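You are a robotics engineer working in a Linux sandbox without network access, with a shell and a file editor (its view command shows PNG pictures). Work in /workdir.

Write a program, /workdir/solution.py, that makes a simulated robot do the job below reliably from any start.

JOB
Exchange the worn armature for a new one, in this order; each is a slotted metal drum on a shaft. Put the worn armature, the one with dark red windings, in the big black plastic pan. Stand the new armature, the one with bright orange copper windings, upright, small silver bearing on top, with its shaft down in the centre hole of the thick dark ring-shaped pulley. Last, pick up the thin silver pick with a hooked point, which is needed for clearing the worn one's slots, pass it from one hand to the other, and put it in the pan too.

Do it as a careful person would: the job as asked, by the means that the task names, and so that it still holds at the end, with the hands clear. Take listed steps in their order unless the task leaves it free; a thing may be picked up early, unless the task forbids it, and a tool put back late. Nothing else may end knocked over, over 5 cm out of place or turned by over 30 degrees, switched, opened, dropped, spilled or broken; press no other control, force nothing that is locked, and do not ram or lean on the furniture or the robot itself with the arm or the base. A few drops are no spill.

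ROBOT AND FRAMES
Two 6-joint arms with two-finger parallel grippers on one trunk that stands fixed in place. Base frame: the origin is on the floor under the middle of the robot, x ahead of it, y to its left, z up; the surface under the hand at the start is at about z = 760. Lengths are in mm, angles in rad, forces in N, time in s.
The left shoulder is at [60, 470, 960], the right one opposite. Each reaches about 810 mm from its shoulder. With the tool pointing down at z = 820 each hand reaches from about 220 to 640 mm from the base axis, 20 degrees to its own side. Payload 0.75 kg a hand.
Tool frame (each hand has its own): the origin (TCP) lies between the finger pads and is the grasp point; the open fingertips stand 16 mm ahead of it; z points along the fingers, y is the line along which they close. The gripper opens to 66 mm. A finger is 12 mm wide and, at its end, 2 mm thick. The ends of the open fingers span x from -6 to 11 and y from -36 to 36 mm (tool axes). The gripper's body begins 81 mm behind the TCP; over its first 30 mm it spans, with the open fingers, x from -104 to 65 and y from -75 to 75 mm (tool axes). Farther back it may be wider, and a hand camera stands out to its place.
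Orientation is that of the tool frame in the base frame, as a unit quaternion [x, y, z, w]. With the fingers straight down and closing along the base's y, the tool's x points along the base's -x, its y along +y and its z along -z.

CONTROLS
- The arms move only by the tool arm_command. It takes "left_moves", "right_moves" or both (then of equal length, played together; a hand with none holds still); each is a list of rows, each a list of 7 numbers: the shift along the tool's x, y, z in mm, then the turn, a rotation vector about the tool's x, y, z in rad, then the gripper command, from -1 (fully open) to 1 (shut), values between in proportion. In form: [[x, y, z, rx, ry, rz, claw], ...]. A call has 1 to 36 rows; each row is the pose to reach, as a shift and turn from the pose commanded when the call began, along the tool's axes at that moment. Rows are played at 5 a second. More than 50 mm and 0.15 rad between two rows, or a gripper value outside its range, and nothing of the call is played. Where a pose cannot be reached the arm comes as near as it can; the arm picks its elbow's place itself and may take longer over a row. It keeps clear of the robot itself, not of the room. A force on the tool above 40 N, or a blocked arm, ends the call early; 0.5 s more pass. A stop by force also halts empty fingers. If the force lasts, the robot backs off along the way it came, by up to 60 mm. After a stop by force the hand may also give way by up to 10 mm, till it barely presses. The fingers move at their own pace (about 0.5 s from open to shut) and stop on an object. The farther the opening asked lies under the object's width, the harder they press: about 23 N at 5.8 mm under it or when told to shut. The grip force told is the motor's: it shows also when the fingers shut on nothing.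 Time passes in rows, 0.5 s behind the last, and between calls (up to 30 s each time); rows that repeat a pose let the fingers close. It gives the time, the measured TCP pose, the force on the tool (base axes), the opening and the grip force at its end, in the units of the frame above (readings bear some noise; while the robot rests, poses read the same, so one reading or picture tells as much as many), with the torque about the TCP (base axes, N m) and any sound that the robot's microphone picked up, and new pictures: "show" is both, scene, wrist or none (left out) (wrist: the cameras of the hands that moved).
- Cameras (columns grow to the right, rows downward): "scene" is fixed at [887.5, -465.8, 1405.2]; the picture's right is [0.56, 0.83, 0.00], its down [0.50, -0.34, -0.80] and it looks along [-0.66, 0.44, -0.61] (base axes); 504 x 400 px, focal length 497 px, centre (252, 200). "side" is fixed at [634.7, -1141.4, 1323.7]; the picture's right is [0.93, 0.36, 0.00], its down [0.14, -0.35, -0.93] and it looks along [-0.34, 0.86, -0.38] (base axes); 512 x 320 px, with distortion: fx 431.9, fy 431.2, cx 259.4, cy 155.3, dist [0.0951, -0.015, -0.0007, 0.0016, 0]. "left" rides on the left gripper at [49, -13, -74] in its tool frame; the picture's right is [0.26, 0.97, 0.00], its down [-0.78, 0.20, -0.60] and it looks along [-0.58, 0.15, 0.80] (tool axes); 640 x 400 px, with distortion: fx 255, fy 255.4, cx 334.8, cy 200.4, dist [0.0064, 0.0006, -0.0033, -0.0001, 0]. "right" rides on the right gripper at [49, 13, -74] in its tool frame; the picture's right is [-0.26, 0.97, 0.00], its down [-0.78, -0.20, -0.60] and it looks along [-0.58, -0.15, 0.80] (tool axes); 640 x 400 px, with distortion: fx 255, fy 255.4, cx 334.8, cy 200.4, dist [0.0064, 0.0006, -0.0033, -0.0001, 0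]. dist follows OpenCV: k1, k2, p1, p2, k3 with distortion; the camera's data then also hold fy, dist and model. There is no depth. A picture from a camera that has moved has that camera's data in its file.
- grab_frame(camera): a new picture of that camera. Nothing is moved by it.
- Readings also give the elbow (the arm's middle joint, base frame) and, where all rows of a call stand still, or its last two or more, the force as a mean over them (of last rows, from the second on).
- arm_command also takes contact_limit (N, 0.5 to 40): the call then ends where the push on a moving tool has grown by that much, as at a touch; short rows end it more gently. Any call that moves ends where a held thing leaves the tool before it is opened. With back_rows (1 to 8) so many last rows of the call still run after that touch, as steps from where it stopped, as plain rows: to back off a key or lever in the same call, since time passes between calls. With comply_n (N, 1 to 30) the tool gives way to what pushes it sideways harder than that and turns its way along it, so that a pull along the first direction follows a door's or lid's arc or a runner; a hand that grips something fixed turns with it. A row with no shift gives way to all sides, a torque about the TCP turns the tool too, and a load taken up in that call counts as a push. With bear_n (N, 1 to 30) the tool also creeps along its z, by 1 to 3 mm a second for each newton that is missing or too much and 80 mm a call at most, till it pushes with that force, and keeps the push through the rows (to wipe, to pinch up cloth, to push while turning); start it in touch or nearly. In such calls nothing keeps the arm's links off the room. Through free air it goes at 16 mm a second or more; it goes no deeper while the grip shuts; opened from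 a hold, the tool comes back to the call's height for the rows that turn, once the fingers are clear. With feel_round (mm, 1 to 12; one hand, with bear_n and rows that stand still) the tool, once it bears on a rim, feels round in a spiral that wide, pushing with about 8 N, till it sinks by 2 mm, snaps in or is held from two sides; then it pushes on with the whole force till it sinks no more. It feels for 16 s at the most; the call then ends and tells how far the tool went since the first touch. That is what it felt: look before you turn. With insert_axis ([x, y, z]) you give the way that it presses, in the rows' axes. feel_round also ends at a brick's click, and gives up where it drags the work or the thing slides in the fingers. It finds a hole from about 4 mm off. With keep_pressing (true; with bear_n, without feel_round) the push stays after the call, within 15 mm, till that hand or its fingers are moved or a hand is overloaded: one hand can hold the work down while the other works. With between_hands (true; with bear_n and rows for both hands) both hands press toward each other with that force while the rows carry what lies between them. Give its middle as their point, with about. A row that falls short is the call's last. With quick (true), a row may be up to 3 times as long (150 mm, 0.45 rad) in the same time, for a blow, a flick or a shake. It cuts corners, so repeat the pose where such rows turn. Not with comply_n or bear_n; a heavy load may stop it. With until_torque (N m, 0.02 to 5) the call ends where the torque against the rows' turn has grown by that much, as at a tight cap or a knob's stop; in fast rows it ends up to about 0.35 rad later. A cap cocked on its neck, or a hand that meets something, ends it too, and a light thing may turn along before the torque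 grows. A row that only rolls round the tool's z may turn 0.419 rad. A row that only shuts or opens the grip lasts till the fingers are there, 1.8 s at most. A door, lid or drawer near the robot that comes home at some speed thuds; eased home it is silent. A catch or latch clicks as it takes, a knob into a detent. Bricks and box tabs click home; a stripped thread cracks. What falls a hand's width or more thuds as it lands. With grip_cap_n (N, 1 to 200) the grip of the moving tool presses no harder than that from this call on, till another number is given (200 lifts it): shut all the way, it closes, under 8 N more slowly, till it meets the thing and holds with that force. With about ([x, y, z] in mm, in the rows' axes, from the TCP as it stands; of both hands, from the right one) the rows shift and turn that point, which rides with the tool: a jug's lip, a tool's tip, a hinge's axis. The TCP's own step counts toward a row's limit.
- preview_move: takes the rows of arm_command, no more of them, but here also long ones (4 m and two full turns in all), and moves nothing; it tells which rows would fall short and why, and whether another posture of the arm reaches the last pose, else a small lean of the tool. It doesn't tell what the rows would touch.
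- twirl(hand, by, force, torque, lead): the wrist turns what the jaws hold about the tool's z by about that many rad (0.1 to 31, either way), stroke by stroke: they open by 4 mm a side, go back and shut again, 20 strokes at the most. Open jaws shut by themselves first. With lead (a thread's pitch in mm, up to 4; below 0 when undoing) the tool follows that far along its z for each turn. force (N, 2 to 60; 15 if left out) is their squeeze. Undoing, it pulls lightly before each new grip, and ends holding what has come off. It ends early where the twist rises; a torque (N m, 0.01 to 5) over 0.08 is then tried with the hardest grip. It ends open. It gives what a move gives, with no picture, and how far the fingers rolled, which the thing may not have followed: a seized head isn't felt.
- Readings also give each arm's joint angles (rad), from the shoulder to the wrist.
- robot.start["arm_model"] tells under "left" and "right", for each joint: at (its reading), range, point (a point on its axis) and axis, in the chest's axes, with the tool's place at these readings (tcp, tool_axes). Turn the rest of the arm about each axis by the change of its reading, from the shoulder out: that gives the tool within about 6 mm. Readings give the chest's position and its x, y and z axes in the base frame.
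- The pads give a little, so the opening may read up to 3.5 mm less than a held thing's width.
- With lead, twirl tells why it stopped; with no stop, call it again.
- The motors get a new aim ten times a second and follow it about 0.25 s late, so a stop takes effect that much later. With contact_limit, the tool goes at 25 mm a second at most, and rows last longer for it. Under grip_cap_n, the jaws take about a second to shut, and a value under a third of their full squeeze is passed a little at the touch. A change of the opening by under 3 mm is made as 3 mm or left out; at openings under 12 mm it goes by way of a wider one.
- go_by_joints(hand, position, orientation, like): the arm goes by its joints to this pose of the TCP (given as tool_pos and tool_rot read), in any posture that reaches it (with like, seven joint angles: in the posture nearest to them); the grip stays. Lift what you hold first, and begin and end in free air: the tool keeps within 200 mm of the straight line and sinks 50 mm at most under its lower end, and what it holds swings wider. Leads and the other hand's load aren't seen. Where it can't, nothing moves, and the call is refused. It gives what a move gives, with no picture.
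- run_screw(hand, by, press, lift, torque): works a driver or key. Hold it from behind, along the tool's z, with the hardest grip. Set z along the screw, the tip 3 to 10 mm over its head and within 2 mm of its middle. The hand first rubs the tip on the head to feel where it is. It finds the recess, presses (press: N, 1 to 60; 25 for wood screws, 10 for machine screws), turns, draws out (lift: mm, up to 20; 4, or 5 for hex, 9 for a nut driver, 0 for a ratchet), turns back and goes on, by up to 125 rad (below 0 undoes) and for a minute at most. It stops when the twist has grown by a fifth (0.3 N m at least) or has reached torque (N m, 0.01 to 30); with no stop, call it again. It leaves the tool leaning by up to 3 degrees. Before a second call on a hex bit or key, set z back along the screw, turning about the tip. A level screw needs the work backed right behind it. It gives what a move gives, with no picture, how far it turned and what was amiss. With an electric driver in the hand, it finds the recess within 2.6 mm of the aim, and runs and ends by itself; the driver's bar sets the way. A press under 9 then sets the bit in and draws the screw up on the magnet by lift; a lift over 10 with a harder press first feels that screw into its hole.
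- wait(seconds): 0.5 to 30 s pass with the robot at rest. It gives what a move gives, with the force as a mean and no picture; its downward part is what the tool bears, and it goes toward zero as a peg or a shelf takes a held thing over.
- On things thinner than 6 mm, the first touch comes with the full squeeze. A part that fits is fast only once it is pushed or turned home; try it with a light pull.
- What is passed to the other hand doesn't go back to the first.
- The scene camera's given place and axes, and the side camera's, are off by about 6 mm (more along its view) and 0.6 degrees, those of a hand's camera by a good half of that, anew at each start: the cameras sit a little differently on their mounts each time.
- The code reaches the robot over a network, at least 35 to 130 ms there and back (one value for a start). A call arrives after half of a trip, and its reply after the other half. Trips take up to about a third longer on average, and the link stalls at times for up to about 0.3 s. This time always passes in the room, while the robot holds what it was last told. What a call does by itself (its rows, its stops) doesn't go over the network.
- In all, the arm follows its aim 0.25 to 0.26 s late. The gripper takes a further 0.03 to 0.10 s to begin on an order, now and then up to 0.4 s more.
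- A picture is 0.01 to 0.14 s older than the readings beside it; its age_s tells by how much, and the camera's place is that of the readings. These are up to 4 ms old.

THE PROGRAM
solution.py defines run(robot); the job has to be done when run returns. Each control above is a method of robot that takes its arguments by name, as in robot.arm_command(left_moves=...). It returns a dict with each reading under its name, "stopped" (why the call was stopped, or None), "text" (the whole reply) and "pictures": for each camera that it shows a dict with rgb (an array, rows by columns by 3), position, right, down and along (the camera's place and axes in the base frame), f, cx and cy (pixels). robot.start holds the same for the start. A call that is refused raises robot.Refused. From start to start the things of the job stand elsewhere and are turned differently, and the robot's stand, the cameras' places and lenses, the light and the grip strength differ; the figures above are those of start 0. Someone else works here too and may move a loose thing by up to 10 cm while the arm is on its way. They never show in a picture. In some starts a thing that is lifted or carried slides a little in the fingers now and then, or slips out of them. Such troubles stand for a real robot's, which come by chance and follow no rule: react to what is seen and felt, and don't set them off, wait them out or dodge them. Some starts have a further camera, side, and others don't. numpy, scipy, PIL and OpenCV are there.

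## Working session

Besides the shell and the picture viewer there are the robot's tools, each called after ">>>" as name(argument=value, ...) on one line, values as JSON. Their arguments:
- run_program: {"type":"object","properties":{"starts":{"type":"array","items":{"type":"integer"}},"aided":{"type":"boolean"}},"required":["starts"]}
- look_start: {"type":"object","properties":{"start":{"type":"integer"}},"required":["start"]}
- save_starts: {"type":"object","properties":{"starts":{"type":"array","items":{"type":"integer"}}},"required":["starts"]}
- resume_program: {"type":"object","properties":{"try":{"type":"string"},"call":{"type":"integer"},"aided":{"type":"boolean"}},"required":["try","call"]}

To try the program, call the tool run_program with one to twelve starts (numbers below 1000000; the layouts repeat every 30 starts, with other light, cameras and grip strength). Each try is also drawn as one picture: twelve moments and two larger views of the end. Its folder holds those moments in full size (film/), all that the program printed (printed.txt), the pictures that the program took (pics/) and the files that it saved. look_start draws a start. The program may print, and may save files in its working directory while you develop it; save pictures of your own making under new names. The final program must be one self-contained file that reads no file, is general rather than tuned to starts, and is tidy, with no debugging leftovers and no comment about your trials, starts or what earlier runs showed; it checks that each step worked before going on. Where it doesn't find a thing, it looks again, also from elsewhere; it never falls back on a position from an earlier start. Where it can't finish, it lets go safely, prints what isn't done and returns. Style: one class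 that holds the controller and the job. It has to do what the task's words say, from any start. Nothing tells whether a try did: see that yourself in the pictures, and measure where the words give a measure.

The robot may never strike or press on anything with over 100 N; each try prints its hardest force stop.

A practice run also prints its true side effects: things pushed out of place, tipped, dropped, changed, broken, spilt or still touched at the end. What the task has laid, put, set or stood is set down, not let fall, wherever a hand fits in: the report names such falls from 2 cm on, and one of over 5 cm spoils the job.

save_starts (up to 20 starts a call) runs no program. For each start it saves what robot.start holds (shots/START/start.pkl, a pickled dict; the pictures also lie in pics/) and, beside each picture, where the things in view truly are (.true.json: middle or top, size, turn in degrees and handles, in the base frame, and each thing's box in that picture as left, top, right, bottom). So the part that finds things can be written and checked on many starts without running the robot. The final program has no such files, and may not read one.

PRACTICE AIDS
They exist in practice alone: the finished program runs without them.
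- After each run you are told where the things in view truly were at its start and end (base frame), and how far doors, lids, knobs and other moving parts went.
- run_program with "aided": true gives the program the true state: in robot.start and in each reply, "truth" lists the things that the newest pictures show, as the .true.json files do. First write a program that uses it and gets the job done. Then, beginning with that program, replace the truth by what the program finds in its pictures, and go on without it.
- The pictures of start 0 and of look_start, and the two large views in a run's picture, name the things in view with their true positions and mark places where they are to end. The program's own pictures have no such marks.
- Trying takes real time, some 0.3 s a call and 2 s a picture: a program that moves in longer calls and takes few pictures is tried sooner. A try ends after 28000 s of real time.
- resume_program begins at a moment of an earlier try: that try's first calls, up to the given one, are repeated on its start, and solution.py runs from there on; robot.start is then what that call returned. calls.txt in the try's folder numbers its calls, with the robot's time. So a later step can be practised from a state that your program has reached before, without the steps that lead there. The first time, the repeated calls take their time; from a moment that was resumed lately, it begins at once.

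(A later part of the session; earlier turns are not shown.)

>>> run_program(starts=[300,301,302,303,304,305,306,307,308,309,310,311])

```text
start 300: the program ran to its end; ended at 230 s after 126 calls; force stops 0; side effects: none; picture: runs/028_start300/film.png
truly, at the start (base frame, mm): armature middle [409.0, -88.0, 815.0], turned 0.0 degrees; drain pan middle [332.0, -273.0, 789.0], turned 74.0 degrees; new armature middle [329.0, 314.0, 815.0], turned -54.0 degrees; pulley bore top [420.0, 50.0, 763.0], turned -90.0 degrees; hook pick middle [310.0, -19.0, 764.0], turned 41.0 degrees; armature bearing middle [409.0, -88.0, 859.0], turned to -0.0 degrees (shut 0.0, open 360.0); scorched slot wedge middle [381.0, -108.0, 829.0], turned 0.0 degrees; scorched slot wedge middle [376.0, -77.0, 829.0], turned 0.0 degrees; new armature bearing middle [329.0, 314.0, 859.0], turned to -0.0 degrees (shut 0.0, open 360.0); pulley middle [420.0, 50.0, 778.0], turned -90.0 degrees; pulley bearing middle [420.0, 50.0, 781.0], turned to -0.0 degrees (shut 0.0, open 360.0); compressor shaft middle [576.0, 204.0, 878.0], turned to -0.0 degrees (shut 0.0, open 360.0); socket wrench middle [534.0, 100.0, 768.0], turned 4.0 degrees; compressor middle [580.0, 211.0, 820.0], turned -90.0 degrees
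truly, at the end (base frame, mm): armature middle [334.0, -244.0, 801.0], turned -7.0 degrees; drain pan middle [334.0, -270.0, 789.0], turned 74.0 degrees; new armature middle [420.0, 51.0, 818.0], turned -74.0 degrees; hook pick middle [315.0, -328.0, 772.0], turned 149.0 degrees; slot wedge middle [330.0, -265.0, 828.0], turned -7.0 degrees; slot wedge middle [340.0, -268.0, 825.0], turned -7.0 degrees; slot wedge middle [320.0, -261.0, 828.0], turned -7.0 degrees; scorched slot wedge middle [317.0, -244.0, 834.0], turned -7.0 degrees; armature bearing middle [348.0, -211.0, 827.0], turned to 0.0 degrees (shut 0.0, open 360.0); slot wedge middle [309.0, -223.0, 788.0], turned -7.0 degrees; compressor shaft middle [576.0, 204.0, 878.0], turned to -0.0 degrees (shut 0.0, open 360.0); compressor middle [580.0, 211.0, 820.0], turned -90.0 degrees; new armature bearing middle [420.0, 51.0, 862.0], turned to 0.1 degrees (shut 0.0, open 360.0); screwdriver middle [670.0, -201.0, 778.0], turned 17.0 degrees
truly, parts that move: armature bearing turns from 0 (shut) to 360 (open) degrees: -0 at the start, -0 to -0 on the way, 0 at the end; new armature bearing turns from 0 (shut) to 360 (open) degrees: -0 at the start, -0 to 0.1 on the way, 0.1 at the end; pulley bearing turns from 0 (shut) to 360 (open) degrees: -0 at the start, -0 to -0 on the way, 0 at the end; compressor shaft turns from 0 (shut) to 360 (open) degrees: -0 at the start, -0 to -0 on the way, -0 at the end; long nose pliers handle turns from 0 (shut) to 32 (open) degrees: 0 at the start, 0 to 0 on the way, 0 at the end
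Done.

start 301: the program ran to its end; ended at 223 s after 121 calls; force stops 0; side effects: none; picture: runs/028_start301/film.png
truly, at the start (base frame, mm): armature middle [423.0, -33.0, 815.0], turned 0.0 degrees; drain pan middle [287.0, -233.0, 789.0], turned -100.0 degrees; new armature middle [357.0, 238.0, 815.0], turned -99.0 degrees; pulley bore top [420.0, 100.0, 763.0], turned -90.0 degrees; hook pick middle [295.0, -32.0, 764.0], turned -128.0 degrees; armature bearing middle [423.0, -33.0, 859.0], turned to -0.0 degrees (shut 0.0, open 360.0); new armature bearing middle [357.0, 238.0, 859.0], turned to -0.0 degrees (shut 0.0, open 360.0); scorched slot wedge middle [395.0, -53.0, 829.0], turned 0.0 degrees; scorched slot wedge middle [390.0, -22.0, 829.0], turned 0.0 degrees; pulley middle [420.0, 100.0, 778.0], turned -90.0 degrees; pulley bearing middle [420.0, 100.0, 781.0], turned to -0.0 degrees (shut 0.0, open 360.0); compressor shaft middle [576.0, 254.0, 878.0], turned to -0.0 degrees (shut 0.0, open 360.0); socket wrench middle [534.0, 150.0, 768.0], turned 4.0 degrees; compressor middle [580.0, 261.0, 820.0], turned -90.0 degrees; extension bar middle [614.0, -6.0, 770.0], turned -164.0 degrees; screwdriver middle [670.0, -151.0, 778.0], turned 17.0 degrees
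truly, at the end (base frame, mm): armature middle [284.0, -203.0, 801.0], turned -20.0 degrees; drain pan middle [289.0, -234.0, 789.0], turned -99.0 degrees; new armature middle [421.0, 100.0, 818.0], turned -106.0 degrees; hook pick middle [307.0, -271.0, 772.0], turned -119.0 degrees; armature bearing middle [307.0, -176.0, 828.0], turned to 5.1 degrees (shut 0.0, open 360.0); compressor shaft middle [576.0, 254.0, 878.0], turned to -0.0 degrees (shut 0.0, open 360.0); compressor middle [580.0, 261.0, 820.0], turned -90.0 degrees; new armature bearing middle [421.0, 100.0, 862.0], turned to -0.0 degrees (shut 0.0, open 360.0); pulley middle [420.0, 100.0, 778.0], turned -90.0 degrees; pulley bearing middle [420.0, 100.0, 781.0], turned to 0.0 degrees (shut 0.0, open 360.0); socket wrench middle [534.0, 150.0, 768.0], turned 4.0 degrees
truly, parts that move: armature bearing turns from 0 (shut) to 360 (open) degrees: -0 at the start, -0 to 5.1 on the way, 5.1 at the end; new armature bearing turns from 0 (shut) to 360 (open) degrees: -0 at the start, -0 to -0 on the way, -0 at the end; pulley bearing turns from 0 (shut) to 360 (open) degrees: -0 at the start, -0 to -0 on the way, 0 at the end; compressor shaft turns from 0 (shut) to 360 (open) degrees: -0 at the start, -0 to -0 on the way, -0 at the end; puller tip slides from -50 (shut) to 20 (open) mm: -0 at the start, -0 to -0 on the way, -0 at the end; long nose pliers handle turns from 0 (shut) to 32 (open) degrees: 0 at the start, 0 to 0 on the way, 0 at the end
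Done.

start 302: the program ran to its end; ended at 254 s after 130 calls; force stops 0; side effects: none; picture: runs/028_start302/film.png
truly, at the start (base frame, mm): armature middle [438.0, -172.0, 815.0], turned 28.0 degrees; drain pan middle [374.0, -364.0, 789.0], turned -12.0 degrees; new armature middle [337.0, 91.0, 815.0], turned 83.0 degrees; pulley bore top [470.0, -50.0, 763.0], turned -90.0 degrees; hook pick middle [331.0, -94.0, 764.0], turned -139.0 degrees; new armature bearing middle [337.0, 91.0, 859.0], turned to 0.0 degrees (shut 0.0, open 360.0); armature bearing middle [438.0, -172.0, 859.0], turned to -0.0 degrees (shut 0.0, open 360.0); pulley middle [470.0, -50.0, 778.0], turned -90.0 degrees; pulley bearing middle [470.0, -50.0, 781.0], turned to -0.0 degrees (shut 0.0, open 360.0); socket wrench middle [584.0, 0.0, 768.0], turned 4.0 degrees; compressor shaft middle [626.0, 104.0, 878.0], turned to -0.0 degrees (shut 0.0, open 360.0); compressor middle [630.0, 111.0, 820.0], turned -90.0 degrees; cold chisel middle [679.0, 33.0, 770.0], turned 1.0 degrees
truly, at the end (base frame, mm): armature middle [344.0, -370.0, 801.0], turned -17.0 degrees; drain pan middle [377.0, -365.0, 789.0], turned -12.0 degrees; new armature middle [470.0, -51.0, 818.0], turned 112.0 degrees; hook pick middle [438.0, -384.0, 771.0], turned -122.0 degrees; slot wedge middle [355.0, -395.0, 823.0], turned -17.0 degrees; slot wedge middle [360.0, -386.0, 827.0], turned -17.0 degrees; slot wedge middle [348.0, -401.0, 817.0], turned -17.0 degrees; slot wedge middle [364.0, -376.0, 828.0], turned -17.0 degrees; armature bearing middle [310.0, -360.0, 828.0], turned to 0.3 degrees (shut 0.0, open 360.0); slot wedge middle [364.0, -347.0, 817.0],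 turned -17.0 degrees; scorched slot wedge middle [311.0, -381.0, 787.0], turned -17.0 degrees; slot wedge middle [360.0, -341.0, 809.0], turned -17.0 degrees; slot wedge middle [355.0, -337.0, 800.0], turned -17.0 degrees
truly, parts that move: new armature bearing turns from 0 (shut) to 360 (open) degrees: 0 at the start, 0 to 0 on the way, -0 at the end; armature bearing turns from 0 (shut) to 360 (open) degrees: -0 at the start, -0 to 0.4 on the way, 0.3 at the end; pulley bearing turns from 0 (shut) to 360 (open) degrees: -0 at the start, -0 to -0 on the way, 0 at the end; compressor shaft turns from 0 (shut) to 360 (open) degrees: -0 at the start, -0 to -0 on the way, -0 at the end; long nose pliers handle turns from 0 (shut) to 32 (open) degrees: 0 at the start, 0 to 0 on the way, 0 at the end; puller tip slides from -50 (shut) to 20 (open) mm: -0 at the start, -0 to -0 on the way, -0 at the end
Done.

start 303: the program ran to its end; ended at 227 s after 122 calls; force stops 0; side effects: none; picture: runs/028_start303/film.png
truly, at the start (base frame, mm): armature middle [503.0, -97.0, 815.0], turned 54.0 degrees; drain pan middle [408.0, -324.0, 789.0], turned 149.0 degrees; new armature middle [366.0, 290.0, 815.0], turned -51.0 degrees; pulley bore top [470.0, 50.0, 763.0], turned -90.0 degrees; hook pick middle [318.0, 79.0, 764.0], turned -71.0 degrees; new armature bearing middle [366.0, 290.0, 859.0], turned to -0.0 degrees (shut 0.0, open 360.0); pulley middle [470.0, 50.0, 778.0], turned -90.0 degrees; pulley bearing middle [470.0, 50.0, 781.0], turned to -0.0 degrees (shut 0.0, open 360.0); armature bearing middle [503.0, -97.0, 859.0], turned to -0.0 degrees (shut 0.0, open 360.0); scorched slot wedge middle [503.0, -132.0, 829.0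], turned 54.0 degrees; compressor shaft middle [626.0, 204.0, 878.0], turned to -0.0 degrees (shut 0.0, open 360.0); socket wrench middle [584.0, 100.0, 768.0], turned 4.0 degrees; compressor middle [630.0, 211.0, 820.0], turned -90.0 degrees; cold chisel middle [679.0, 133.0, 770.0], turned 1.0 degrees; extension bar middle [664.0, -56.0, 770.0], turned -164.0 degrees; 8 mm spanner middle [711.0, 74.0, 767.0], turned 147.0 degrees
truly, at the end (base frame, mm): armature middle [428.0, -337.0, 801.0], turned 39.0 degrees; drain pan middle [408.0, -324.0, 789.0], turned 149.0 degrees; new armature middle [467.0, 50.0, 818.0], turned -44.0 degrees; hook pick middle [360.0, -294.0, 768.0], turned 63.0 degrees; armature bearing middle [464.0, -338.0, 827.0], turned to 0.0 degrees (shut 0.0, open 360.0); slot wedge middle [425.0, -303.0, 805.0], turned 39.0 degrees; compressor shaft middle [626.0, 204.0, 878.0], turned to -0.0 degrees (shut 0.0, open 360.0); compressor middle [630.0, 211.0, 820.0], turned -90.0 degrees; new armature bearing middle [467.0, 50.0, 862.0], turned to -0.2 degrees (shut 0.0, open 360.0)
truly, parts that move: new armature bearing turns from 0 (shut) to 360 (open) degrees: -0 at the start, -0.3 to -0 on the way, -0.2 at the end; pulley bearing turns from 0 (shut) to 360 (open) degrees: -0 at the start, -0 to -0 on the way, -0 at the end; armature bearing turns from 0 (shut) to 360 (open) degrees: -0 at the start, -0 to -0 on the way, 0 at the end; compressor shaft turns from 0 (shut) to 360 (open) degrees: -0 at the start, -0 to -0 on the way, -0 at the end; puller tip slides from -50 (shut) to 20 (open) mm: -0 at the start, -0 to -0 on the way, -0 at the end; long nose pliers handle turns from 0 (shut) to 32 (open) degrees: 0 at the start, 0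 to 0 on the way, 0 at the end
Done.

start 304: the program ran to its end; ended at 246 s after 132 calls; force stops 0; side effects: none; picture: runs/028_start304/film.png
truly, at the start (base frame, mm): armature middle [437.0, -55.0, 815.0], turned 2.0 degrees; drain pan middle [344.0, -217.0, 789.0], turned 16.0 degrees; new armature middle [361.0, 243.0, 815.0], turned 6.0 degrees; pulley bore top [420.0, 100.0, 763.0], turned -90.0 degrees; hook pick middle [250.0, 6.0, 764.0], turned -94.0 degrees; armature bearing middle [437.0, -55.0, 859.0], turned to -0.0 degrees (shut 0.0, open 360.0); scorched slot wedge middle [410.0, -76.0, 829.0], turned 2.0 degrees; scorched slot wedge middle [404.0, -46.0, 829.0], turned 2.0 degrees; new armature bearing middle [361.0, 243.0, 859.0], turned to -0.0 degrees (shut 0.0, open 360.0); pulley middle [420.0, 100.0, 778.0], turned -90.0 degrees; pulley bearing middle [420.0, 100.0, 781.0], turned to -0.0 degrees (shut 0.0, open 360.0); compressor shaft middle [576.0, 254.0, 878.0], turned to -0.0 degrees (shut 0.0, open 360.0); screwdriver middle [670.0, -151.0, 778.0], turned 17.0 degrees; extension bar middle [614.0, -6.0, 770.0], turned -164.0 degrees; deep socket middle [642.0, -44.0, 773.0], turned -129.0 degrees; socket wrench middle [534.0, 150.0, 768.0], turned 4.0 degrees
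truly, at the end (base frame, mm): armature middle [371.0, -218.0, 801.0], turned -15.0 degrees; drain pan middle [350.0, -215.0, 789.0], turned 16.0 degrees; new armature middle [421.0, 102.0, 818.0], turned 58.0 degrees; hook pick middle [284.0, -225.0, 768.0], turned -75.0 degrees; slot wedge middle [368.0, -244.0, 824.0], turned -15.0 degrees; slot wedge middle [360.0, -237.0, 827.0], turned -15.0 degrees; slot wedge middle [377.0, -247.0, 819.0], turned -15.0 degrees; scorched slot wedge middle [362.0, -222.0, 837.0], turned -15.0 degrees; slot wedge middle [347.0, -221.0, 826.0], turned -15.0 degrees; scorched slot wedge middle [352.0, -195.0, 823.0], turned -15.0 degrees; armature bearing middle [398.0, -195.0, 828.0], turned to 0.0 degrees (shut 0.0, open 360.0); slot wedge middle [350.0, -191.0, 798.0], turned -15.0 degrees; slot wedge middle [356.0, -189.0, 789.0], turned -15.0 degrees; compressor shaft middle [576.0, 254.0, 878.0], turned to -0.0 degrees (shut 0.0, open 360.0); compressor middle [580.0, 261.0, 820.0], turned -90.0 degrees; new armature bearing middle [421.0, 102.0, 862.0], turned to -0.0 degrees (shut 0.0, open 360.0)
truly, parts that move: armature bearing turns from 0 (shut) to 360 (open) degrees: -0 at the start, -0 to -0 on the way, 0 at the end; new armature bearing turns from 0 (shut) to 360 (open) degrees: -0 at the start, -0 to -0 on the way, -0 at the end; pulley bearing turns from 0 (shut) to 360 (open) degrees: -0 at the start, -0 to -0 on the way, 0 at the end; compressor shaft turns from 0 (shut) to 360 (open) degrees: -0 at the start, -0 to -0 on the way, -0 at the end; long nose pliers handle turns from 0 (shut) to 32 (open) degrees: 0 at the start, 0 to 0 on the way, 0 at the end; puller tip slides from -50 (shut) to 20 (open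) mm: -0 at the start, -0 to -0 on the way, -0 at the end
The new armature is no longer where it was.
Done.

start 305: the program ran to its end; ended at 469 s after 267 calls; force stops 17, the hardest at 40 N; side effects: none; picture: runs/028_start305/film.png
truly, at the start (base frame, mm): armature middle [428.0, -242.0, 815.0], turned -179.0 degrees; drain pan middle [339.0, -415.0, 789.0], turned -153.0 degrees; new armature middle [414.0, 25.0, 815.0], turned -8.0 degrees; pulley bore top [420.0, -100.0, 763.0], turned -90.0 degrees; hook pick middle [291.0, -86.0, 764.0], turned 153.0 degrees; armature bearing middle [428.0, -242.0, 859.0], turned to -0.0 degrees (shut 0.0, open 360.0); scorched slot wedge middle [461.0, -252.0, 829.0], turned -179.0 degrees; screwdriver middle [670.0, -351.0, 778.0], turned 17.0 degrees
truly, at the end (base frame, mm): armature middle [307.0, -432.0, 801.0], turned -161.0 degrees; drain pan middle [339.0, -415.0, 789.0], turned -153.0 degrees; new armature middle [279.0, 366.0, 797.0], turned 84.0 degrees; pulley bore top [420.0, -100.0, 763.0], turned -90.0 degrees; hook pick middle [291.0, -86.0, 764.0], turned 153.0 degrees; scorched slot wedge middle [307.0, -421.0, 836.0], turned -161.0 degrees; slot wedge middle [323.0, -416.0, 828.0], turned -161.0 degrees; scorched slot wedge middle [330.0, -441.0, 829.0], turned -161.0 degrees; slot wedge middle [304.0, -407.0, 825.0], turned -161.0 degrees; armature bearing middle [289.0, -463.0, 827.0], turned to -0.1 degrees (shut 0.0, open 360.0); slot wedge middle [294.0, -406.0, 820.0], turned -161.0 degrees; new armature bearing middle [246.0, 380.0, 823.0], turned to 51.8 degrees (shut 0.0, open 360.0); screwdriver middle [670.0, -351.0, 778.0], turned 17.0 degrees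; pulley middle [420.0, -100.0, 778.0], turned -90.0 degrees; pulley bearing middle [420.0, -100.0, 781.0], turned to 2.3 degrees (shut 0.0, open 360.0); wire scrap middle [545.0, -166.0, 766.0], turned -82.0 degrees
truly, parts that move: armature bearing turns from 0 (shut) to 360 (open) degrees: -0 at the start, -0.1 to -0 on the way, -0.1 at the end; new armature bearing turns from 0 (shut) to 360 (open) degrees: 0 at the start, -0.7 to 58.8 on the way, 51.8 at the end; pulley bearing turns from 0 (shut) to 360 (open) degrees: -0 at the start, -0 to 2.3 on the way, 2.3 at the end; compressor shaft turns from 0 (shut) to 360 (open) degrees: -0 at the start, -0 to -0 on the way, 0 at the end; puller tip slides from -50 (shut) to 20 (open) mm: -0 at the start, -0 to -0 on the way, -0 at the end; long nose pliers handle turns from 0 (shut) to 32 (open) degrees: 0 at the start, 0 to 0 on the way, 0 at the end
Stopped: it did not work in eight attempts. Not done: standing the new armature in the pulley; passing the pick from hand to hand and putting it in the pan.

start 306: the program ran to its end; ended at 237 s after 123 calls; force stops 0; side effects: none; picture: runs/028_start306/film.png
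truly, at the start (base frame, mm): armature middle [409.0, -60.0, 815.0], turned -78.0 degrees; drain pan middle [424.0, -275.0, 789.0], turned 117.0 degrees; new armature middle [419.0, 224.0, 815.0], turned 125.0 degrees; pulley bore top [470.0, 50.0, 763.0], turned -90.0 degrees; hook pick middle [289.0, -85.0, 764.0], turned 156.0 degrees; new armature bearing middle [419.0, 224.0, 859.0], turned to 0.0 degrees (shut 0.0, open 360.0); armature bearing middle [409.0, -60.0, 859.0], turned to -0.0 degrees (shut 0.0, open 360.0); scorched slot wedge middle [383.0, -37.0, 829.0], turned -78.0 degrees; slot wedge middle [375.0, -57.0, 814.0], turned -78.0 degrees; slot wedge middle [377.0, -46.0, 814.0], turned -78.0 degrees; scorched slot wedge middle [412.0, -26.0, 829.0], turned -78.0 degrees; slot wedge middle [402.0, -26.0, 814.0], turned -78.0 degrees; slot wedge middle [391.0, -30.0, 814.0], turned -78.0 degrees; pulley middle [470.0, 50.0, 778.0], turned -90.0 degrees; pulley bearing middle [470.0, 50.0, 781.0], turned to -0.0 degrees (shut 0.0, open 360.0); compressor shaft middle [626.0, 204.0, 878.0], turned to -0.0 degrees (shut 0.0, open 360.0)
truly, at the end (base frame, mm): armature middle [412.0, -250.0, 801.0], turned -27.0 degrees; drain pan middle [424.0, -275.0, 789.0], turned 117.0 degrees; new armature middle [472.0, 49.0, 818.0], turned 114.0 degrees; hook pick middle [454.0, -324.0, 771.0], turned -167.0 degrees; slot wedge middle [400.0, -270.0, 827.0], turned -27.0 degrees; slot wedge middle [410.0, -271.0, 828.0], turned -27.0 degrees; slot wedge middle [390.0, -266.0, 823.0], turned -27.0 degrees; slot wedge middle [383.0, -261.0, 816.0], turned -27.0 degrees; scorched slot wedge middle [378.0, -237.0, 809.0], turned -27.0 degrees; slot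 wedge middle [380.0, -242.0, 792.0], turned -27.0 degrees; armature bearing middle [414.0, -214.0, 828.0], turned to 0.0 degrees (shut 0.0, open 360.0); scorched slot wedge middle [394.0, -221.0, 787.0], turned -27.0 degrees; compressor shaft middle [626.0, 204.0, 878.0], turned to -0.0 degrees (shut 0.0, open 360.0); compressor middle [630.0, 211.0, 820.0], turned -90.0 degrees; new armature bearing middle [472.0, 49.0, 862.0], turned to 0.0 degrees (shut 0.0, open 360.0)
truly, parts that move: new armature bearing turns from 0 (shut) to 360 (open) degrees: 0 at the start, 0 to 0 on the way, 0 at the end; armature bearing turns from 0 (shut) to 360 (open) degrees: -0 at the start, -0 to -0 on the way, 0 at the end; pulley bearing turns from 0 (shut) to 360 (open) degrees: -0 at the start, -0 to -0 on the way, -0 at the end; compressor shaft turns from 0 (shut) to 360 (open) degrees: -0 at the start, -0 to -0 on the way, -0 at the end; long nose pliers handle turns from 0 (shut) to 32 (open) degrees: 0 at the start, 0 to 0 on the way, 0 at the end; puller tip slides from -50 (shut) to 20 (open) mm: -0 at the start, -0 to -0 on the way, -0 at the end
Done.

start 307: the program ran to its end; ended at 229 s after 120 calls; force stops 0; side effects: none; picture: runs/028_start307/film.png
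truly, at the start (base frame, mm): armature middle [382.0, -10.0, 815.0], turned -101.0 degrees; drain pan middle [342.0, -192.0, 789.0], turned 23.0 degrees; new armature middle [435.0, 275.0, 815.0], turned -32.0 degrees; pulley bore top [420.0, 100.0, 763.0], turned -90.0 degrees; hook pick middle [265.0, 29.0, 764.0], turned -166.0 degrees; armature bearing middle [382.0, -10.0, 859.0], turned to -0.0 degrees (shut 0.0, open 360.0); new armature bearing middle [435.0, 275.0, 859.0], turned to -0.0 degrees (shut 0.0, open 360.0); scorched slot wedge middle [367.0, 21.0, 829.0], turned -101.0 degrees; pulley middle [420.0, 100.0, 778.0], turned -90.0 degrees; pulley bearing middle [420.0, 100.0, 781.0], turned to -0.0 degrees (shut 0.0, open 360.0); compressor shaft middle [576.0, 254.0, 878.0], turned to -0.0 degrees (shut 0.0, open 360.0); socket wrench middle [534.0, 150.0, 768.0], turned 4.0 degrees; compressor middle [580.0, 261.0, 820.0], turned -90.0 degrees; cold chisel middle [629.0, 183.0, 770.0], turned 1.0 degrees; extension bar middle [614.0, -6.0, 770.0], turned -164.0 degrees
truly, at the end (base frame, mm): armature middle [370.0, -183.0, 801.0], turned -95.0 degrees; drain pan middle [346.0, -191.0, 789.0], turned 22.0 degrees; new armature middle [416.0, 105.0, 818.0], turned -50.0 degrees; hook pick middle [286.0, -206.0, 772.0], turned 104.0 degrees; slot wedge middle [368.0, -207.0, 825.0], turned -95.0 degrees; slot wedge middle [359.0, -202.0, 828.0], turned -95.0 degrees; slot wedge middle [376.0, -211.0, 820.0], turned -95.0 degrees; slot wedge middle [351.0, -194.0, 828.0], turned -95.0 degrees; slot wedge middle [346.0, -185.0, 825.0], turned -95.0 degrees; slot wedge middle [342.0, -168.0, 813.0], turned -95.0 degrees; armature bearing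 middle [396.0, -158.0, 828.0], turned to -0.0 degrees (shut 0.0, open 360.0); slot wedge middle [344.0, -161.0, 805.0], turned -95.0 degrees; compressor shaft middle [576.0, 254.0, 878.0], turned to -0.0 degrees (shut 0.0, open 360.0); slot wedge middle [348.0, -157.0, 796.0], turned -95.0 degrees; scorched slot wedge middle [364.0, -146.0, 797.0], turned -95.0 degrees; scorched slot wedge middle [389.0, -157.0, 782.0], turned -95.0 degrees
truly, parts that move: armature bearing turns from 0 (shut) to 360 (open) degrees: -0 at the start, -0 to -0 on the way, -0 at the end; new armature bearing turns from 0 (shut) to 360 (open) degrees: -0 at the start, -0 to -0 on the way, -0 at the end; pulley bearing turns from 0 (shut) to 360 (open) degrees: -0 at the start, -0 to -0 on the way, -0 at the end; compressor shaft turns from 0 (shut) to 360 (open) degrees: -0 at the start, -0 to -0 on the way, -0 at the end; long nose pliers handle turns from 0 (shut) to 32 (open) degrees: 0 at the start, 0 to 0 on the way, 0 at the end
Done.

start 308: the program ran to its end; ended at 252 s after 127 calls; force stops 0; side effects: none; picture: runs/028_start308/film.png
truly, at the start (base frame, mm): armature middle [510.0, -165.0, 815.0], turned 4.0 degrees; drain pan middle [469.0, -396.0, 789.0], turned 91.0 degrees; new armature middle [393.0, 147.0, 815.0], turned 131.0 degrees; pulley bore top [470.0, -50.0, 763.0], turned -90.0 degrees; hook pick middle [327.0, -40.0, 764.0], turned -19.0 degrees; new armature bearing middle [393.0, 147.0, 859.0], turned to -0.0 degrees (shut 0.0, open 360.0); pulley middle [470.0, -50.0, 778.0], turned -90.0 degrees; pulley bearing middle [470.0, -50.0, 781.0], turned to -0.0 degrees (shut 0.0, open 360.0); scorched slot wedge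 middle [476.0, -157.0, 829.0], turned 4.0 degrees; slot wedge middle [481.0, -147.0, 814.0], turned 4.0 degrees; armature bearing middle [510.0, -165.0, 859.0], turned to -0.0 degrees (shut 0.0, open 360.0); compressor shaft middle [626.0, 104.0, 878.0], turned to -0.0 degrees (shut 0.0, open 360.0); scorched slot wedge middle [484.0, -187.0, 829.0], turned 4.0 degrees; socket wrench middle [584.0, 0.0, 768.0], turned 4.0 degrees; compressor middle [630.0, 111.0, 820.0], turned -90.0 degrees; cold chisel middle [679.0, 33.0, 770.0], turned 1.0 degrees
truly, at the end (base frame, mm): armature middle [451.0, -362.0, 801.0], turned 8.0 degrees; drain pan middle [474.0, -395.0, 789.0], turned 92.0 degrees; new armature middle [469.0, -49.0, 818.0], turned 157.0 degrees; hook pick middle [456.0, -440.0, 768.0], turned -90.0 degrees; slot wedge middle [442.0, -382.0, 828.0], turned 8.0 degrees; armature bearing middle [457.0, -327.0, 827.0], turned to -0.1 degrees (shut 0.0, open 360.0); screwdriver middle [720.0, -301.0, 778.0], turned 17.0 degrees; new armature bearing middle [469.0, -49.0, 862.0], turned to -0.0 degrees (shut 0.0, open 360.0)
truly, parts that move: new armature bearing turns from 0 (shut) to 360 (open) degrees: -0 at the start, -0 to -0 on the way, -0 at the end; pulley bearing turns from 0 (shut) to 360 (open) degrees: -0 at the start, -0 to -0 on the way, 0 at the end; armature bearing turns from 0 (shut) to 360 (open) degrees: -0 at the start, -0.1 to -0 on the way, -0.1 at the end; compressor shaft turns from 0 (shut) to 360 (open) degrees: -0 at the start, -0 to -0 on the way, -0 at the end; long nose pliers handle turns from 0 (shut) to 32 (open) degrees: 0 at the start, 0 to 0 on the way, 0 at the end; puller tip slides from -50 (shut) to 20 (open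) mm: -0 at the start, -0 to -0 on the way, -0 at the end
Done.

start 309: the program ran to its end; ended at 236 s after 130 calls; force stops 0; side effects: none; picture: runs/028_start309/film.png
truly, at the start (base frame, mm): armature middle [371.0, -228.0, 815.0], turned 169.0 degrees; drain pan middle [350.0, -419.0, 789.0], turned 12.0 degrees; new armature middle [459.0, 141.0, 815.0], turned 134.0 degrees; pulley bore top [470.0, -50.0, 763.0], turned -90.0 degrees; hook pick middle [287.0, 19.0, 764.0], turned -103.0 degrees; armature bearing middle [371.0, -228.0, 859.0], turned to -0.0 degrees (shut 0.0, open 360.0); scorched slot wedge middle [401.0, -245.0, 829.0], turned 169.0 degrees; scorched slot wedge middle [402.0, -213.0, 829.0], turned 169.0 degrees; slot wedge middle [341.0, -211.0, 814.0], turned 169.0 degrees; slot wedge middle [347.0, -203.0, 814.0], turned 169.0 degrees; slot wedge middle [356.0, -197.0, 814.0], turned 169.0 degrees; slot wedge middle [367.0, -194.0, 814.0], turned 169.0 degrees; new armature bearing middle [459.0, 141.0, 859.0], turned to -0.0 degrees (shut 0.0, open 360.0); pulley middle [470.0, -50.0, 778.0], turned -90.0 degrees; pulley bearing middle [470.0, -50.0, 781.0], turned to -0.0 degrees (shut 0.0, open 360.0); compressor shaft middle [626.0, 104.0, 878.0], turned to -0.0 degrees (shut 0.0, open 360.0)
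truly, at the end (base frame, mm): armature middle [362.0, -411.0, 801.0], turned 113.0 degrees; drain pan middle [350.0, -419.0, 789.0], turned 12.0 degrees; new armature middle [470.0, -49.0, 818.0], turned 147.0 degrees; pulley bore top [470.0, -50.0, 763.0], turned -90.0 degrees; hook pick middle [293.0, -424.0, 768.0], turned -61.0 degrees; slot wedge middle [342.0, -418.0, 828.0], turned 113.0 degrees; slot wedge middle [341.0, -408.0, 828.0], turned 113.0 degrees; slot wedge middle [345.0, -428.0, 825.0], turned 113.0 degrees; slot wedge middle [342.0, -397.0, 825.0], turned 113.0 degrees; armature bearing middle [398.0, -407.0, 827.0], turned to 0.0 degrees (shut 0.0, open 360.0); scorched slot wedge middle [380.0, -443.0, 805.0], turned 113.0 degrees; scorched slot wedge middle [394.0, -423.0, 784.0], turned 113.0 degrees; screwdriver middle [720.0, -301.0, 778.0], turned 17.0 degrees; new armature bearing middle [470.0, -49.0, 862.0], turned to -0.0 degrees (shut 0.0, open 360.0); pulley middle [470.0, -50.0, 778.0], turned -90.0 degrees; pulley bearing middle [470.0, -50.0, 781.0], turned to -0.0 degrees (shut 0.0, open 360.0)
truly, parts that move: armature bearing turns from 0 (shut) to 360 (open) degrees: -0 at the start, -0 to -0 on the way, 0 at the end; new armature bearing turns from 0 (shut) to 360 (open) degrees: -0 at the start, -0 to -0 on the way, -0 at the end; pulley bearing turns from 0 (shut) to 360 (open) degrees: -0 at the start, -0 to -0 on the way, -0 at the end; compressor shaft turns from 0 (shut) to 360 (open) degrees: -0 at the start, -0 to -0 on the way, -0 at the end; long nose pliers handle turns from 0 (shut) to 32 (open) degrees: 0 at the start, 0 to 0 on the way, 0 at the end
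Done.

start 310: the program ran to its end; ended at 266 s after 140 calls; force stops 0; side effects: none; picture: runs/028_start310/film.png
truly, at the start (base frame, mm): armature middle [488.0, -74.0, 815.0], turned -1.0 degrees; drain pan middle [369.0, -271.0, 789.0], turned 79.0 degrees; new armature middle [368.0, 288.0, 815.0], turned 104.0 degrees; pulley bore top [470.0, 50.0, 763.0], turned -90.0 degrees; hook pick middle [342.0, -58.0, 764.0], turned 167.0 degrees; armature bearing middle [488.0, -74.0, 859.0], turned to -0.0 degrees (shut 0.0, open 360.0); scorched slot wedge middle [460.0, -94.0, 829.0], turned -1.0 degrees; scorched slot wedge middle [455.0, -63.0, 829.0], turned -1.0 degrees; new armature bearing middle [368.0, 288.0, 859.0], turned to 0.0 degrees (shut 0.0, open 360.0); pulley middle [470.0, 50.0, 778.0], turned -90.0 degrees; pulley bearing middle [470.0, 50.0, 781.0], turned to -0.0 degrees (shut 0.0, open 360.0); compressor shaft middle [626.0, 204.0, 878.0], turned to -0.0 degrees (shut 0.0, open 360.0); socket wrench middle [584.0, 100.0, 768.0], turned 4.0 degrees; extension bar middle [664.0, -56.0, 770.0], turned -164.0 degrees
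truly, at the end (base frame, mm): armature middle [369.0, -240.0, 801.0], turned -21.0 degrees; drain pan middle [372.0, -267.0, 789.0], turned 79.0 degrees; new armature middle [474.0, 50.0, 818.0], turned 83.0 degrees; hook pick middle [358.0, -334.0, 772.0], turned 149.0 degrees; slot wedge middle [361.0, -260.0, 828.0], turned -21.0 degrees; slot wedge middle [370.0, -264.0, 825.0], turned -21.0 degrees; slot wedge middle [352.0, -253.0, 828.0], turned -21.0 degrees; scorched slot wedge middle [353.0, -236.0, 834.0], turned -21.0 degrees; scorched slot wedge middle [348.0, -212.0, 814.0], turned -21.0 degrees; armature bearing middle [391.0, -211.0, 827.0], turned to -1.1 degrees (shut 0.0, open 360.0); compressor shaft middle [626.0, 204.0, 878.0], turned to -0.0 degrees (shut 0.0, open 360.0); compressor middle [630.0, 211.0, 820.0], turned -90.0 degrees; new armature bearing middle [474.0, 50.0, 862.0], turned to -0.1 degrees (shut 0.0, open 360.0)
truly, parts that move: armature bearing turns from 0 (shut) to 360 (open) degrees: -0 at the start, -1.1 to -0 on the way, -1.1 at the end; new armature bearing turns from 0 (shut) to 360 (open) degrees: 0 at the start, -0.1 to 0 on the way, -0.1 at the end; pulley bearing turns from 0 (shut) to 360 (open) degrees: -0 at the start, -0 to -0 on the way, -0 at the end; compressor shaft turns from 0 (shut) to 360 (open) degrees: -0 at the start, -0 to -0 on the way, -0 at the end; long nose pliers handle turns from 0 (shut) to 32 (open) degrees: 0 at the start, 0 to 0 on the way, 0 at the end
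The new armature is no longer where it was.
Done.

start 311: the program ran to its end; ended at 221 s after 122 calls; force stops 0; side effects: none; picture: runs/028_start311/film.png
truly, at the start (base frame, mm): armature middle [297.0, -144.0, 815.0], turned -5.0 degrees; drain pan middle [320.0, -358.0, 789.0], turned -119.0 degrees; new armature middle [359.0, 141.0, 815.0], turned -46.0 degrees; pulley bore top [420.0, 0.0, 763.0], turned -90.0 degrees; hook pick middle [254.0, -65.0, 764.0], turned -2.0 degrees; new armature bearing middle [359.0, 141.0, 859.0], turned to -0.0 degrees (shut 0.0, open 360.0); pulley middle [420.0, 0.0, 778.0], turned -90.0 degrees; pulley bearing middle [420.0, 0.0, 781.0], turned to -0.0 degrees (shut 0.0, open 360.0); armature bearing middle [297.0, -144.0, 859.0], turned to -0.0 degrees (shut 0.0, open 360.0); compressor shaft middle [576.0, 154.0, 878.0], turned to -0.0 degrees (shut 0.0, open 360.0); socket wrench middle [534.0, 50.0, 768.0], turned 4.0 degrees; compressor middle [580.0, 161.0, 820.0], turned -90.0 degrees; wire scrap middle [545.0, -66.0, 766.0], turned -82.0 degrees; cold chisel middle [629.0, 83.0, 770.0], turned 1.0 degrees; extension bar middle [614.0, -106.0, 770.0], turned -164.0 degrees; 8 mm spanner middle [661.0, 24.0, 767.0], turned 147.0 degrees
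truly, at the end (base frame, mm): armature middle [325.0, -335.0, 801.0], turned -8.0 degrees; drain pan middle [320.0, -358.0, 789.0], turned -119.0 degrees; new armature middle [420.0, 1.0, 818.0], turned -37.0 degrees; pulley bore top [420.0, 0.0, 763.0], turned -90.0 degrees; hook pick middle [289.0, -407.0, 768.0], turned -30.0 degrees; slot wedge middle [321.0, -357.0, 828.0], turned -8.0 degrees; slot wedge middle [331.0, -359.0, 825.0], turned -8.0 degrees; slot wedge middle [311.0, -352.0, 828.0], turned -8.0 degrees; scorched slot wedge middle [308.0, -335.0, 834.0], turned -8.0 degrees; armature bearing middle [340.0, -303.0, 827.0], turned to 14.1 degrees (shut 0.0, open 360.0); scorched slot wedge middle [298.0, -313.0, 814.0], turned -8.0 degrees; compressor shaft middle [576.0, 154.0, 878.0], turned to -0.0 degrees (shut 0.0, open 360.0); screwdriver middle [670.0, -251.0, 778.0], turned 17.0 degrees; compressor middle [580.0, 161.0, 820.0], turned -90.0 degrees
truly, parts that move: new armature bearing turns from 0 (shut) to 360 (open) degrees: -0 at the start, -0 to -0 on the way, 0 at the end; pulley bearing turns from 0 (shut) to 360 (open) degrees: -0 at the start, -0 to -0 on the way, -0 at the end; armature bearing turns from 0 (shut) to 360 (open) degrees: -0 at the start, -0 to 14.1 on the way, 14.1 at the end; compressor shaft turns from 0 (shut) to 360 (open) degrees: -0 at the start, -0 to -0 on the way, -0 at the end; long nose pliers handle turns from 0 (shut) to 32 (open) degrees: 0 at the start, 0 to 0 on the way, 0 at the end
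Done.
```

View /workdir/runs/028_start305/film.png

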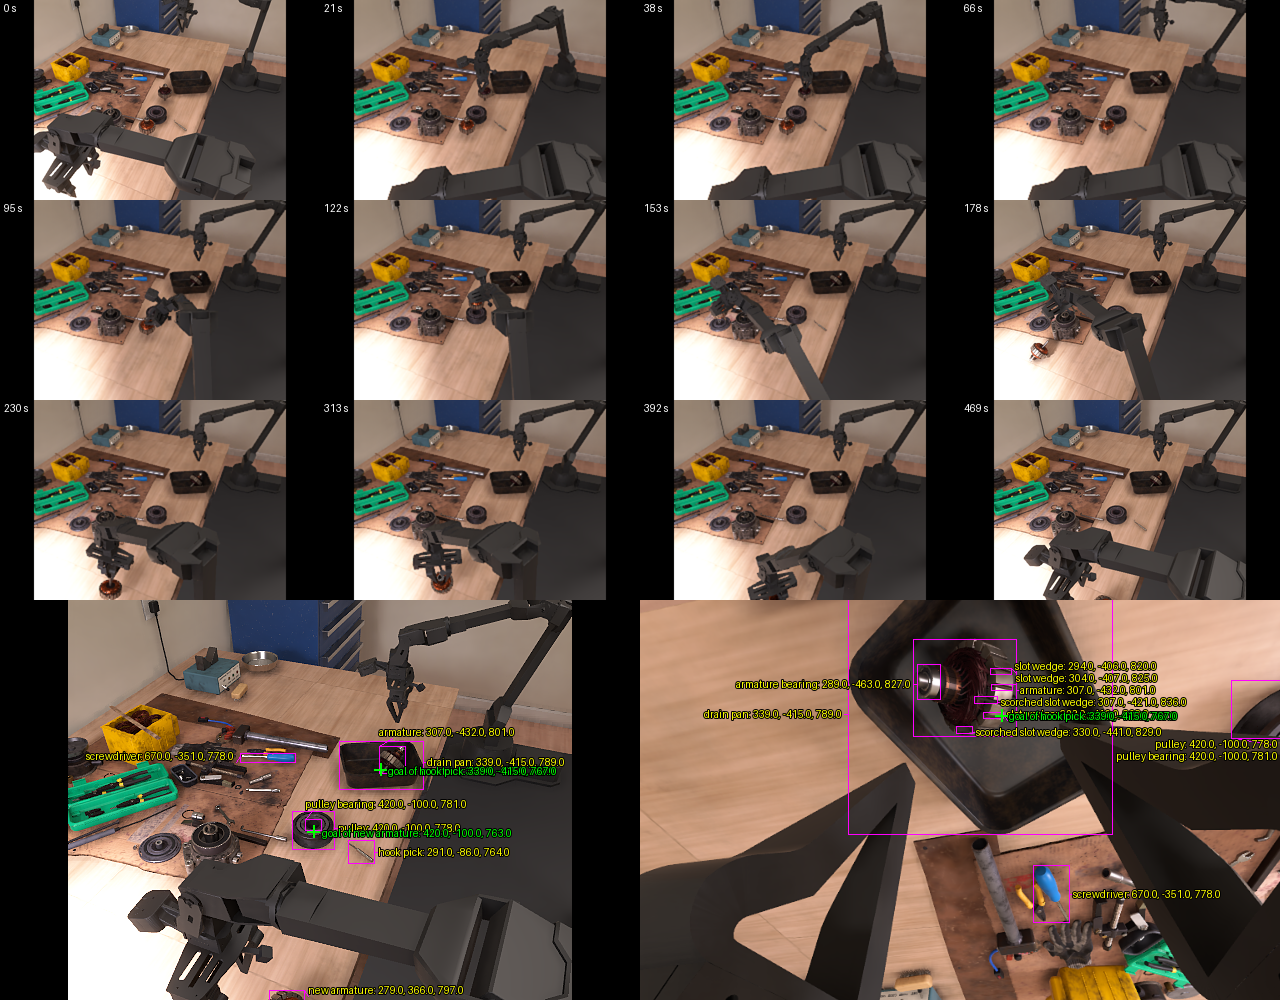

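```bash
cd /workdir/runs/028_start305; ls; cat printed.txt; wc calls.txt; sed -n 40,150p calls.txt | cut -c1-220
```

```text
calls.txt
film
film.png
pics
printed.txt
solution.py
Stopped: it did not work in eight attempts. Not done: standing the new armature in the pulley; passing the pick from hand to hand and putting it in the pan.
 267 1068 6160 calls.txt
40 68.3 s grab_frame
41 75.7 s arm_command
42 75.7 s grab_frame
43 80.0 s arm_command
44 80.0 s grab_frame
45 82.1 s arm_command
46 82.2 s grab_frame
47 84.4 s arm_command
48 84.5 s grab_frame
49 89.1 s arm_command
50 89.1 s grab_frame
51 91.0 s arm_command
52 91.0 s grab_frame
53 92.7 s arm_command
54 92.8 s grab_frame
55 93.8 s arm_command
56 95.4 s arm_command
57 97.0 s arm_command
58 97.0 s grab_frame
59 106.8 s arm_command
60 106.9 s grab_frame
61 106.9 s grab_frame
62 113.1 s arm_command
63 114.2 s arm_command
64 115.2 s arm_command
65 116.2 s arm_command
66 117.2 s arm_command
67 117.2 s grab_frame
68 122.4 s arm_command
69 123.3 s arm_command
70 124.3 s arm_command
71 125.3 s arm_command
72 127.7 s arm_command
73 129.4 s arm_command
74 131.1 s arm_command
75 133.2 s arm_command
76 135.2 s arm_command
77 135.2 s grab_frame
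78 135.3 s grab_frame
79 137.3 s arm_command
80 139.1 s arm_command
81 141.0 s arm_command
82 141.0 s grab_frame
83 142.5 s arm_command
84 144.3 s arm_command
85 145.7 s arm_command
86 145.8 s grab_frame
87 153.2 s arm_command
88 153.3 s grab_frame
89 153.4 s grab_frame
90 158.6 s arm_command
91 160.2 s arm_command
92 161.4 s arm_command
93 163.2 s arm_command
94 164.4 s arm_command
95 165.6 s arm_command
96 166.8 s arm_command
97 168.8 s arm_command
98 169.7 s arm_command
99 171.9 s arm_command
100 174.5 s arm_command
101 177.1 s arm_command
102 177.2 s grab_frame
103 178.0 s grab_frame
104 178.7 s grab_frame
105 181.7 s arm_command
106 181.8 s grab_frame
107 187.0 s arm_command
108 187.0 s grab_frame
109 191.5 s arm_command
110 191.5 s grab_frame
111 194.1 s arm_command
112 194.2 s grab_frame
113 200.8 s arm_command
114 200.8 s grab_frame
115 205.2 s arm_command
116 205.3 s grab_frame
117 207.2 s arm_command
118 208.1 s arm_command
119 209.1 s arm_command
120 209.2 s grab_frame
121 210.8 s arm_command
122 210.9 s grab_frame
123 211.9 s arm_command
124 212.9 s arm_command
125 215.2 s arm_command
126 216.3 s arm_command
127 219.3 s arm_command
128 220.5 s arm_command
129 220.6 s grab_frame
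130 229.5 s arm_command
131 230.9 s arm_command
132 232.6 s arm_command
133 237.0 s arm_command
134 238.0 s arm_command
135 239.3 s arm_command
136 241.3 s arm_command
137 246.1 s arm_command
138 246.2 s grab_frame
139 252.2 s arm_command
140 252.2 s grab_frame
141 254.1 s arm_command
142 254.1 s grab_frame
143 255.8 s arm_command
144 255.8 s grab_frame
145 256.8 s arm_command
146 258.8 s arm_command
147 260.0 s arm_command
148 263.3 s arm_command
149 264.5 s arm_command
150 264.6 s grab_frame
```

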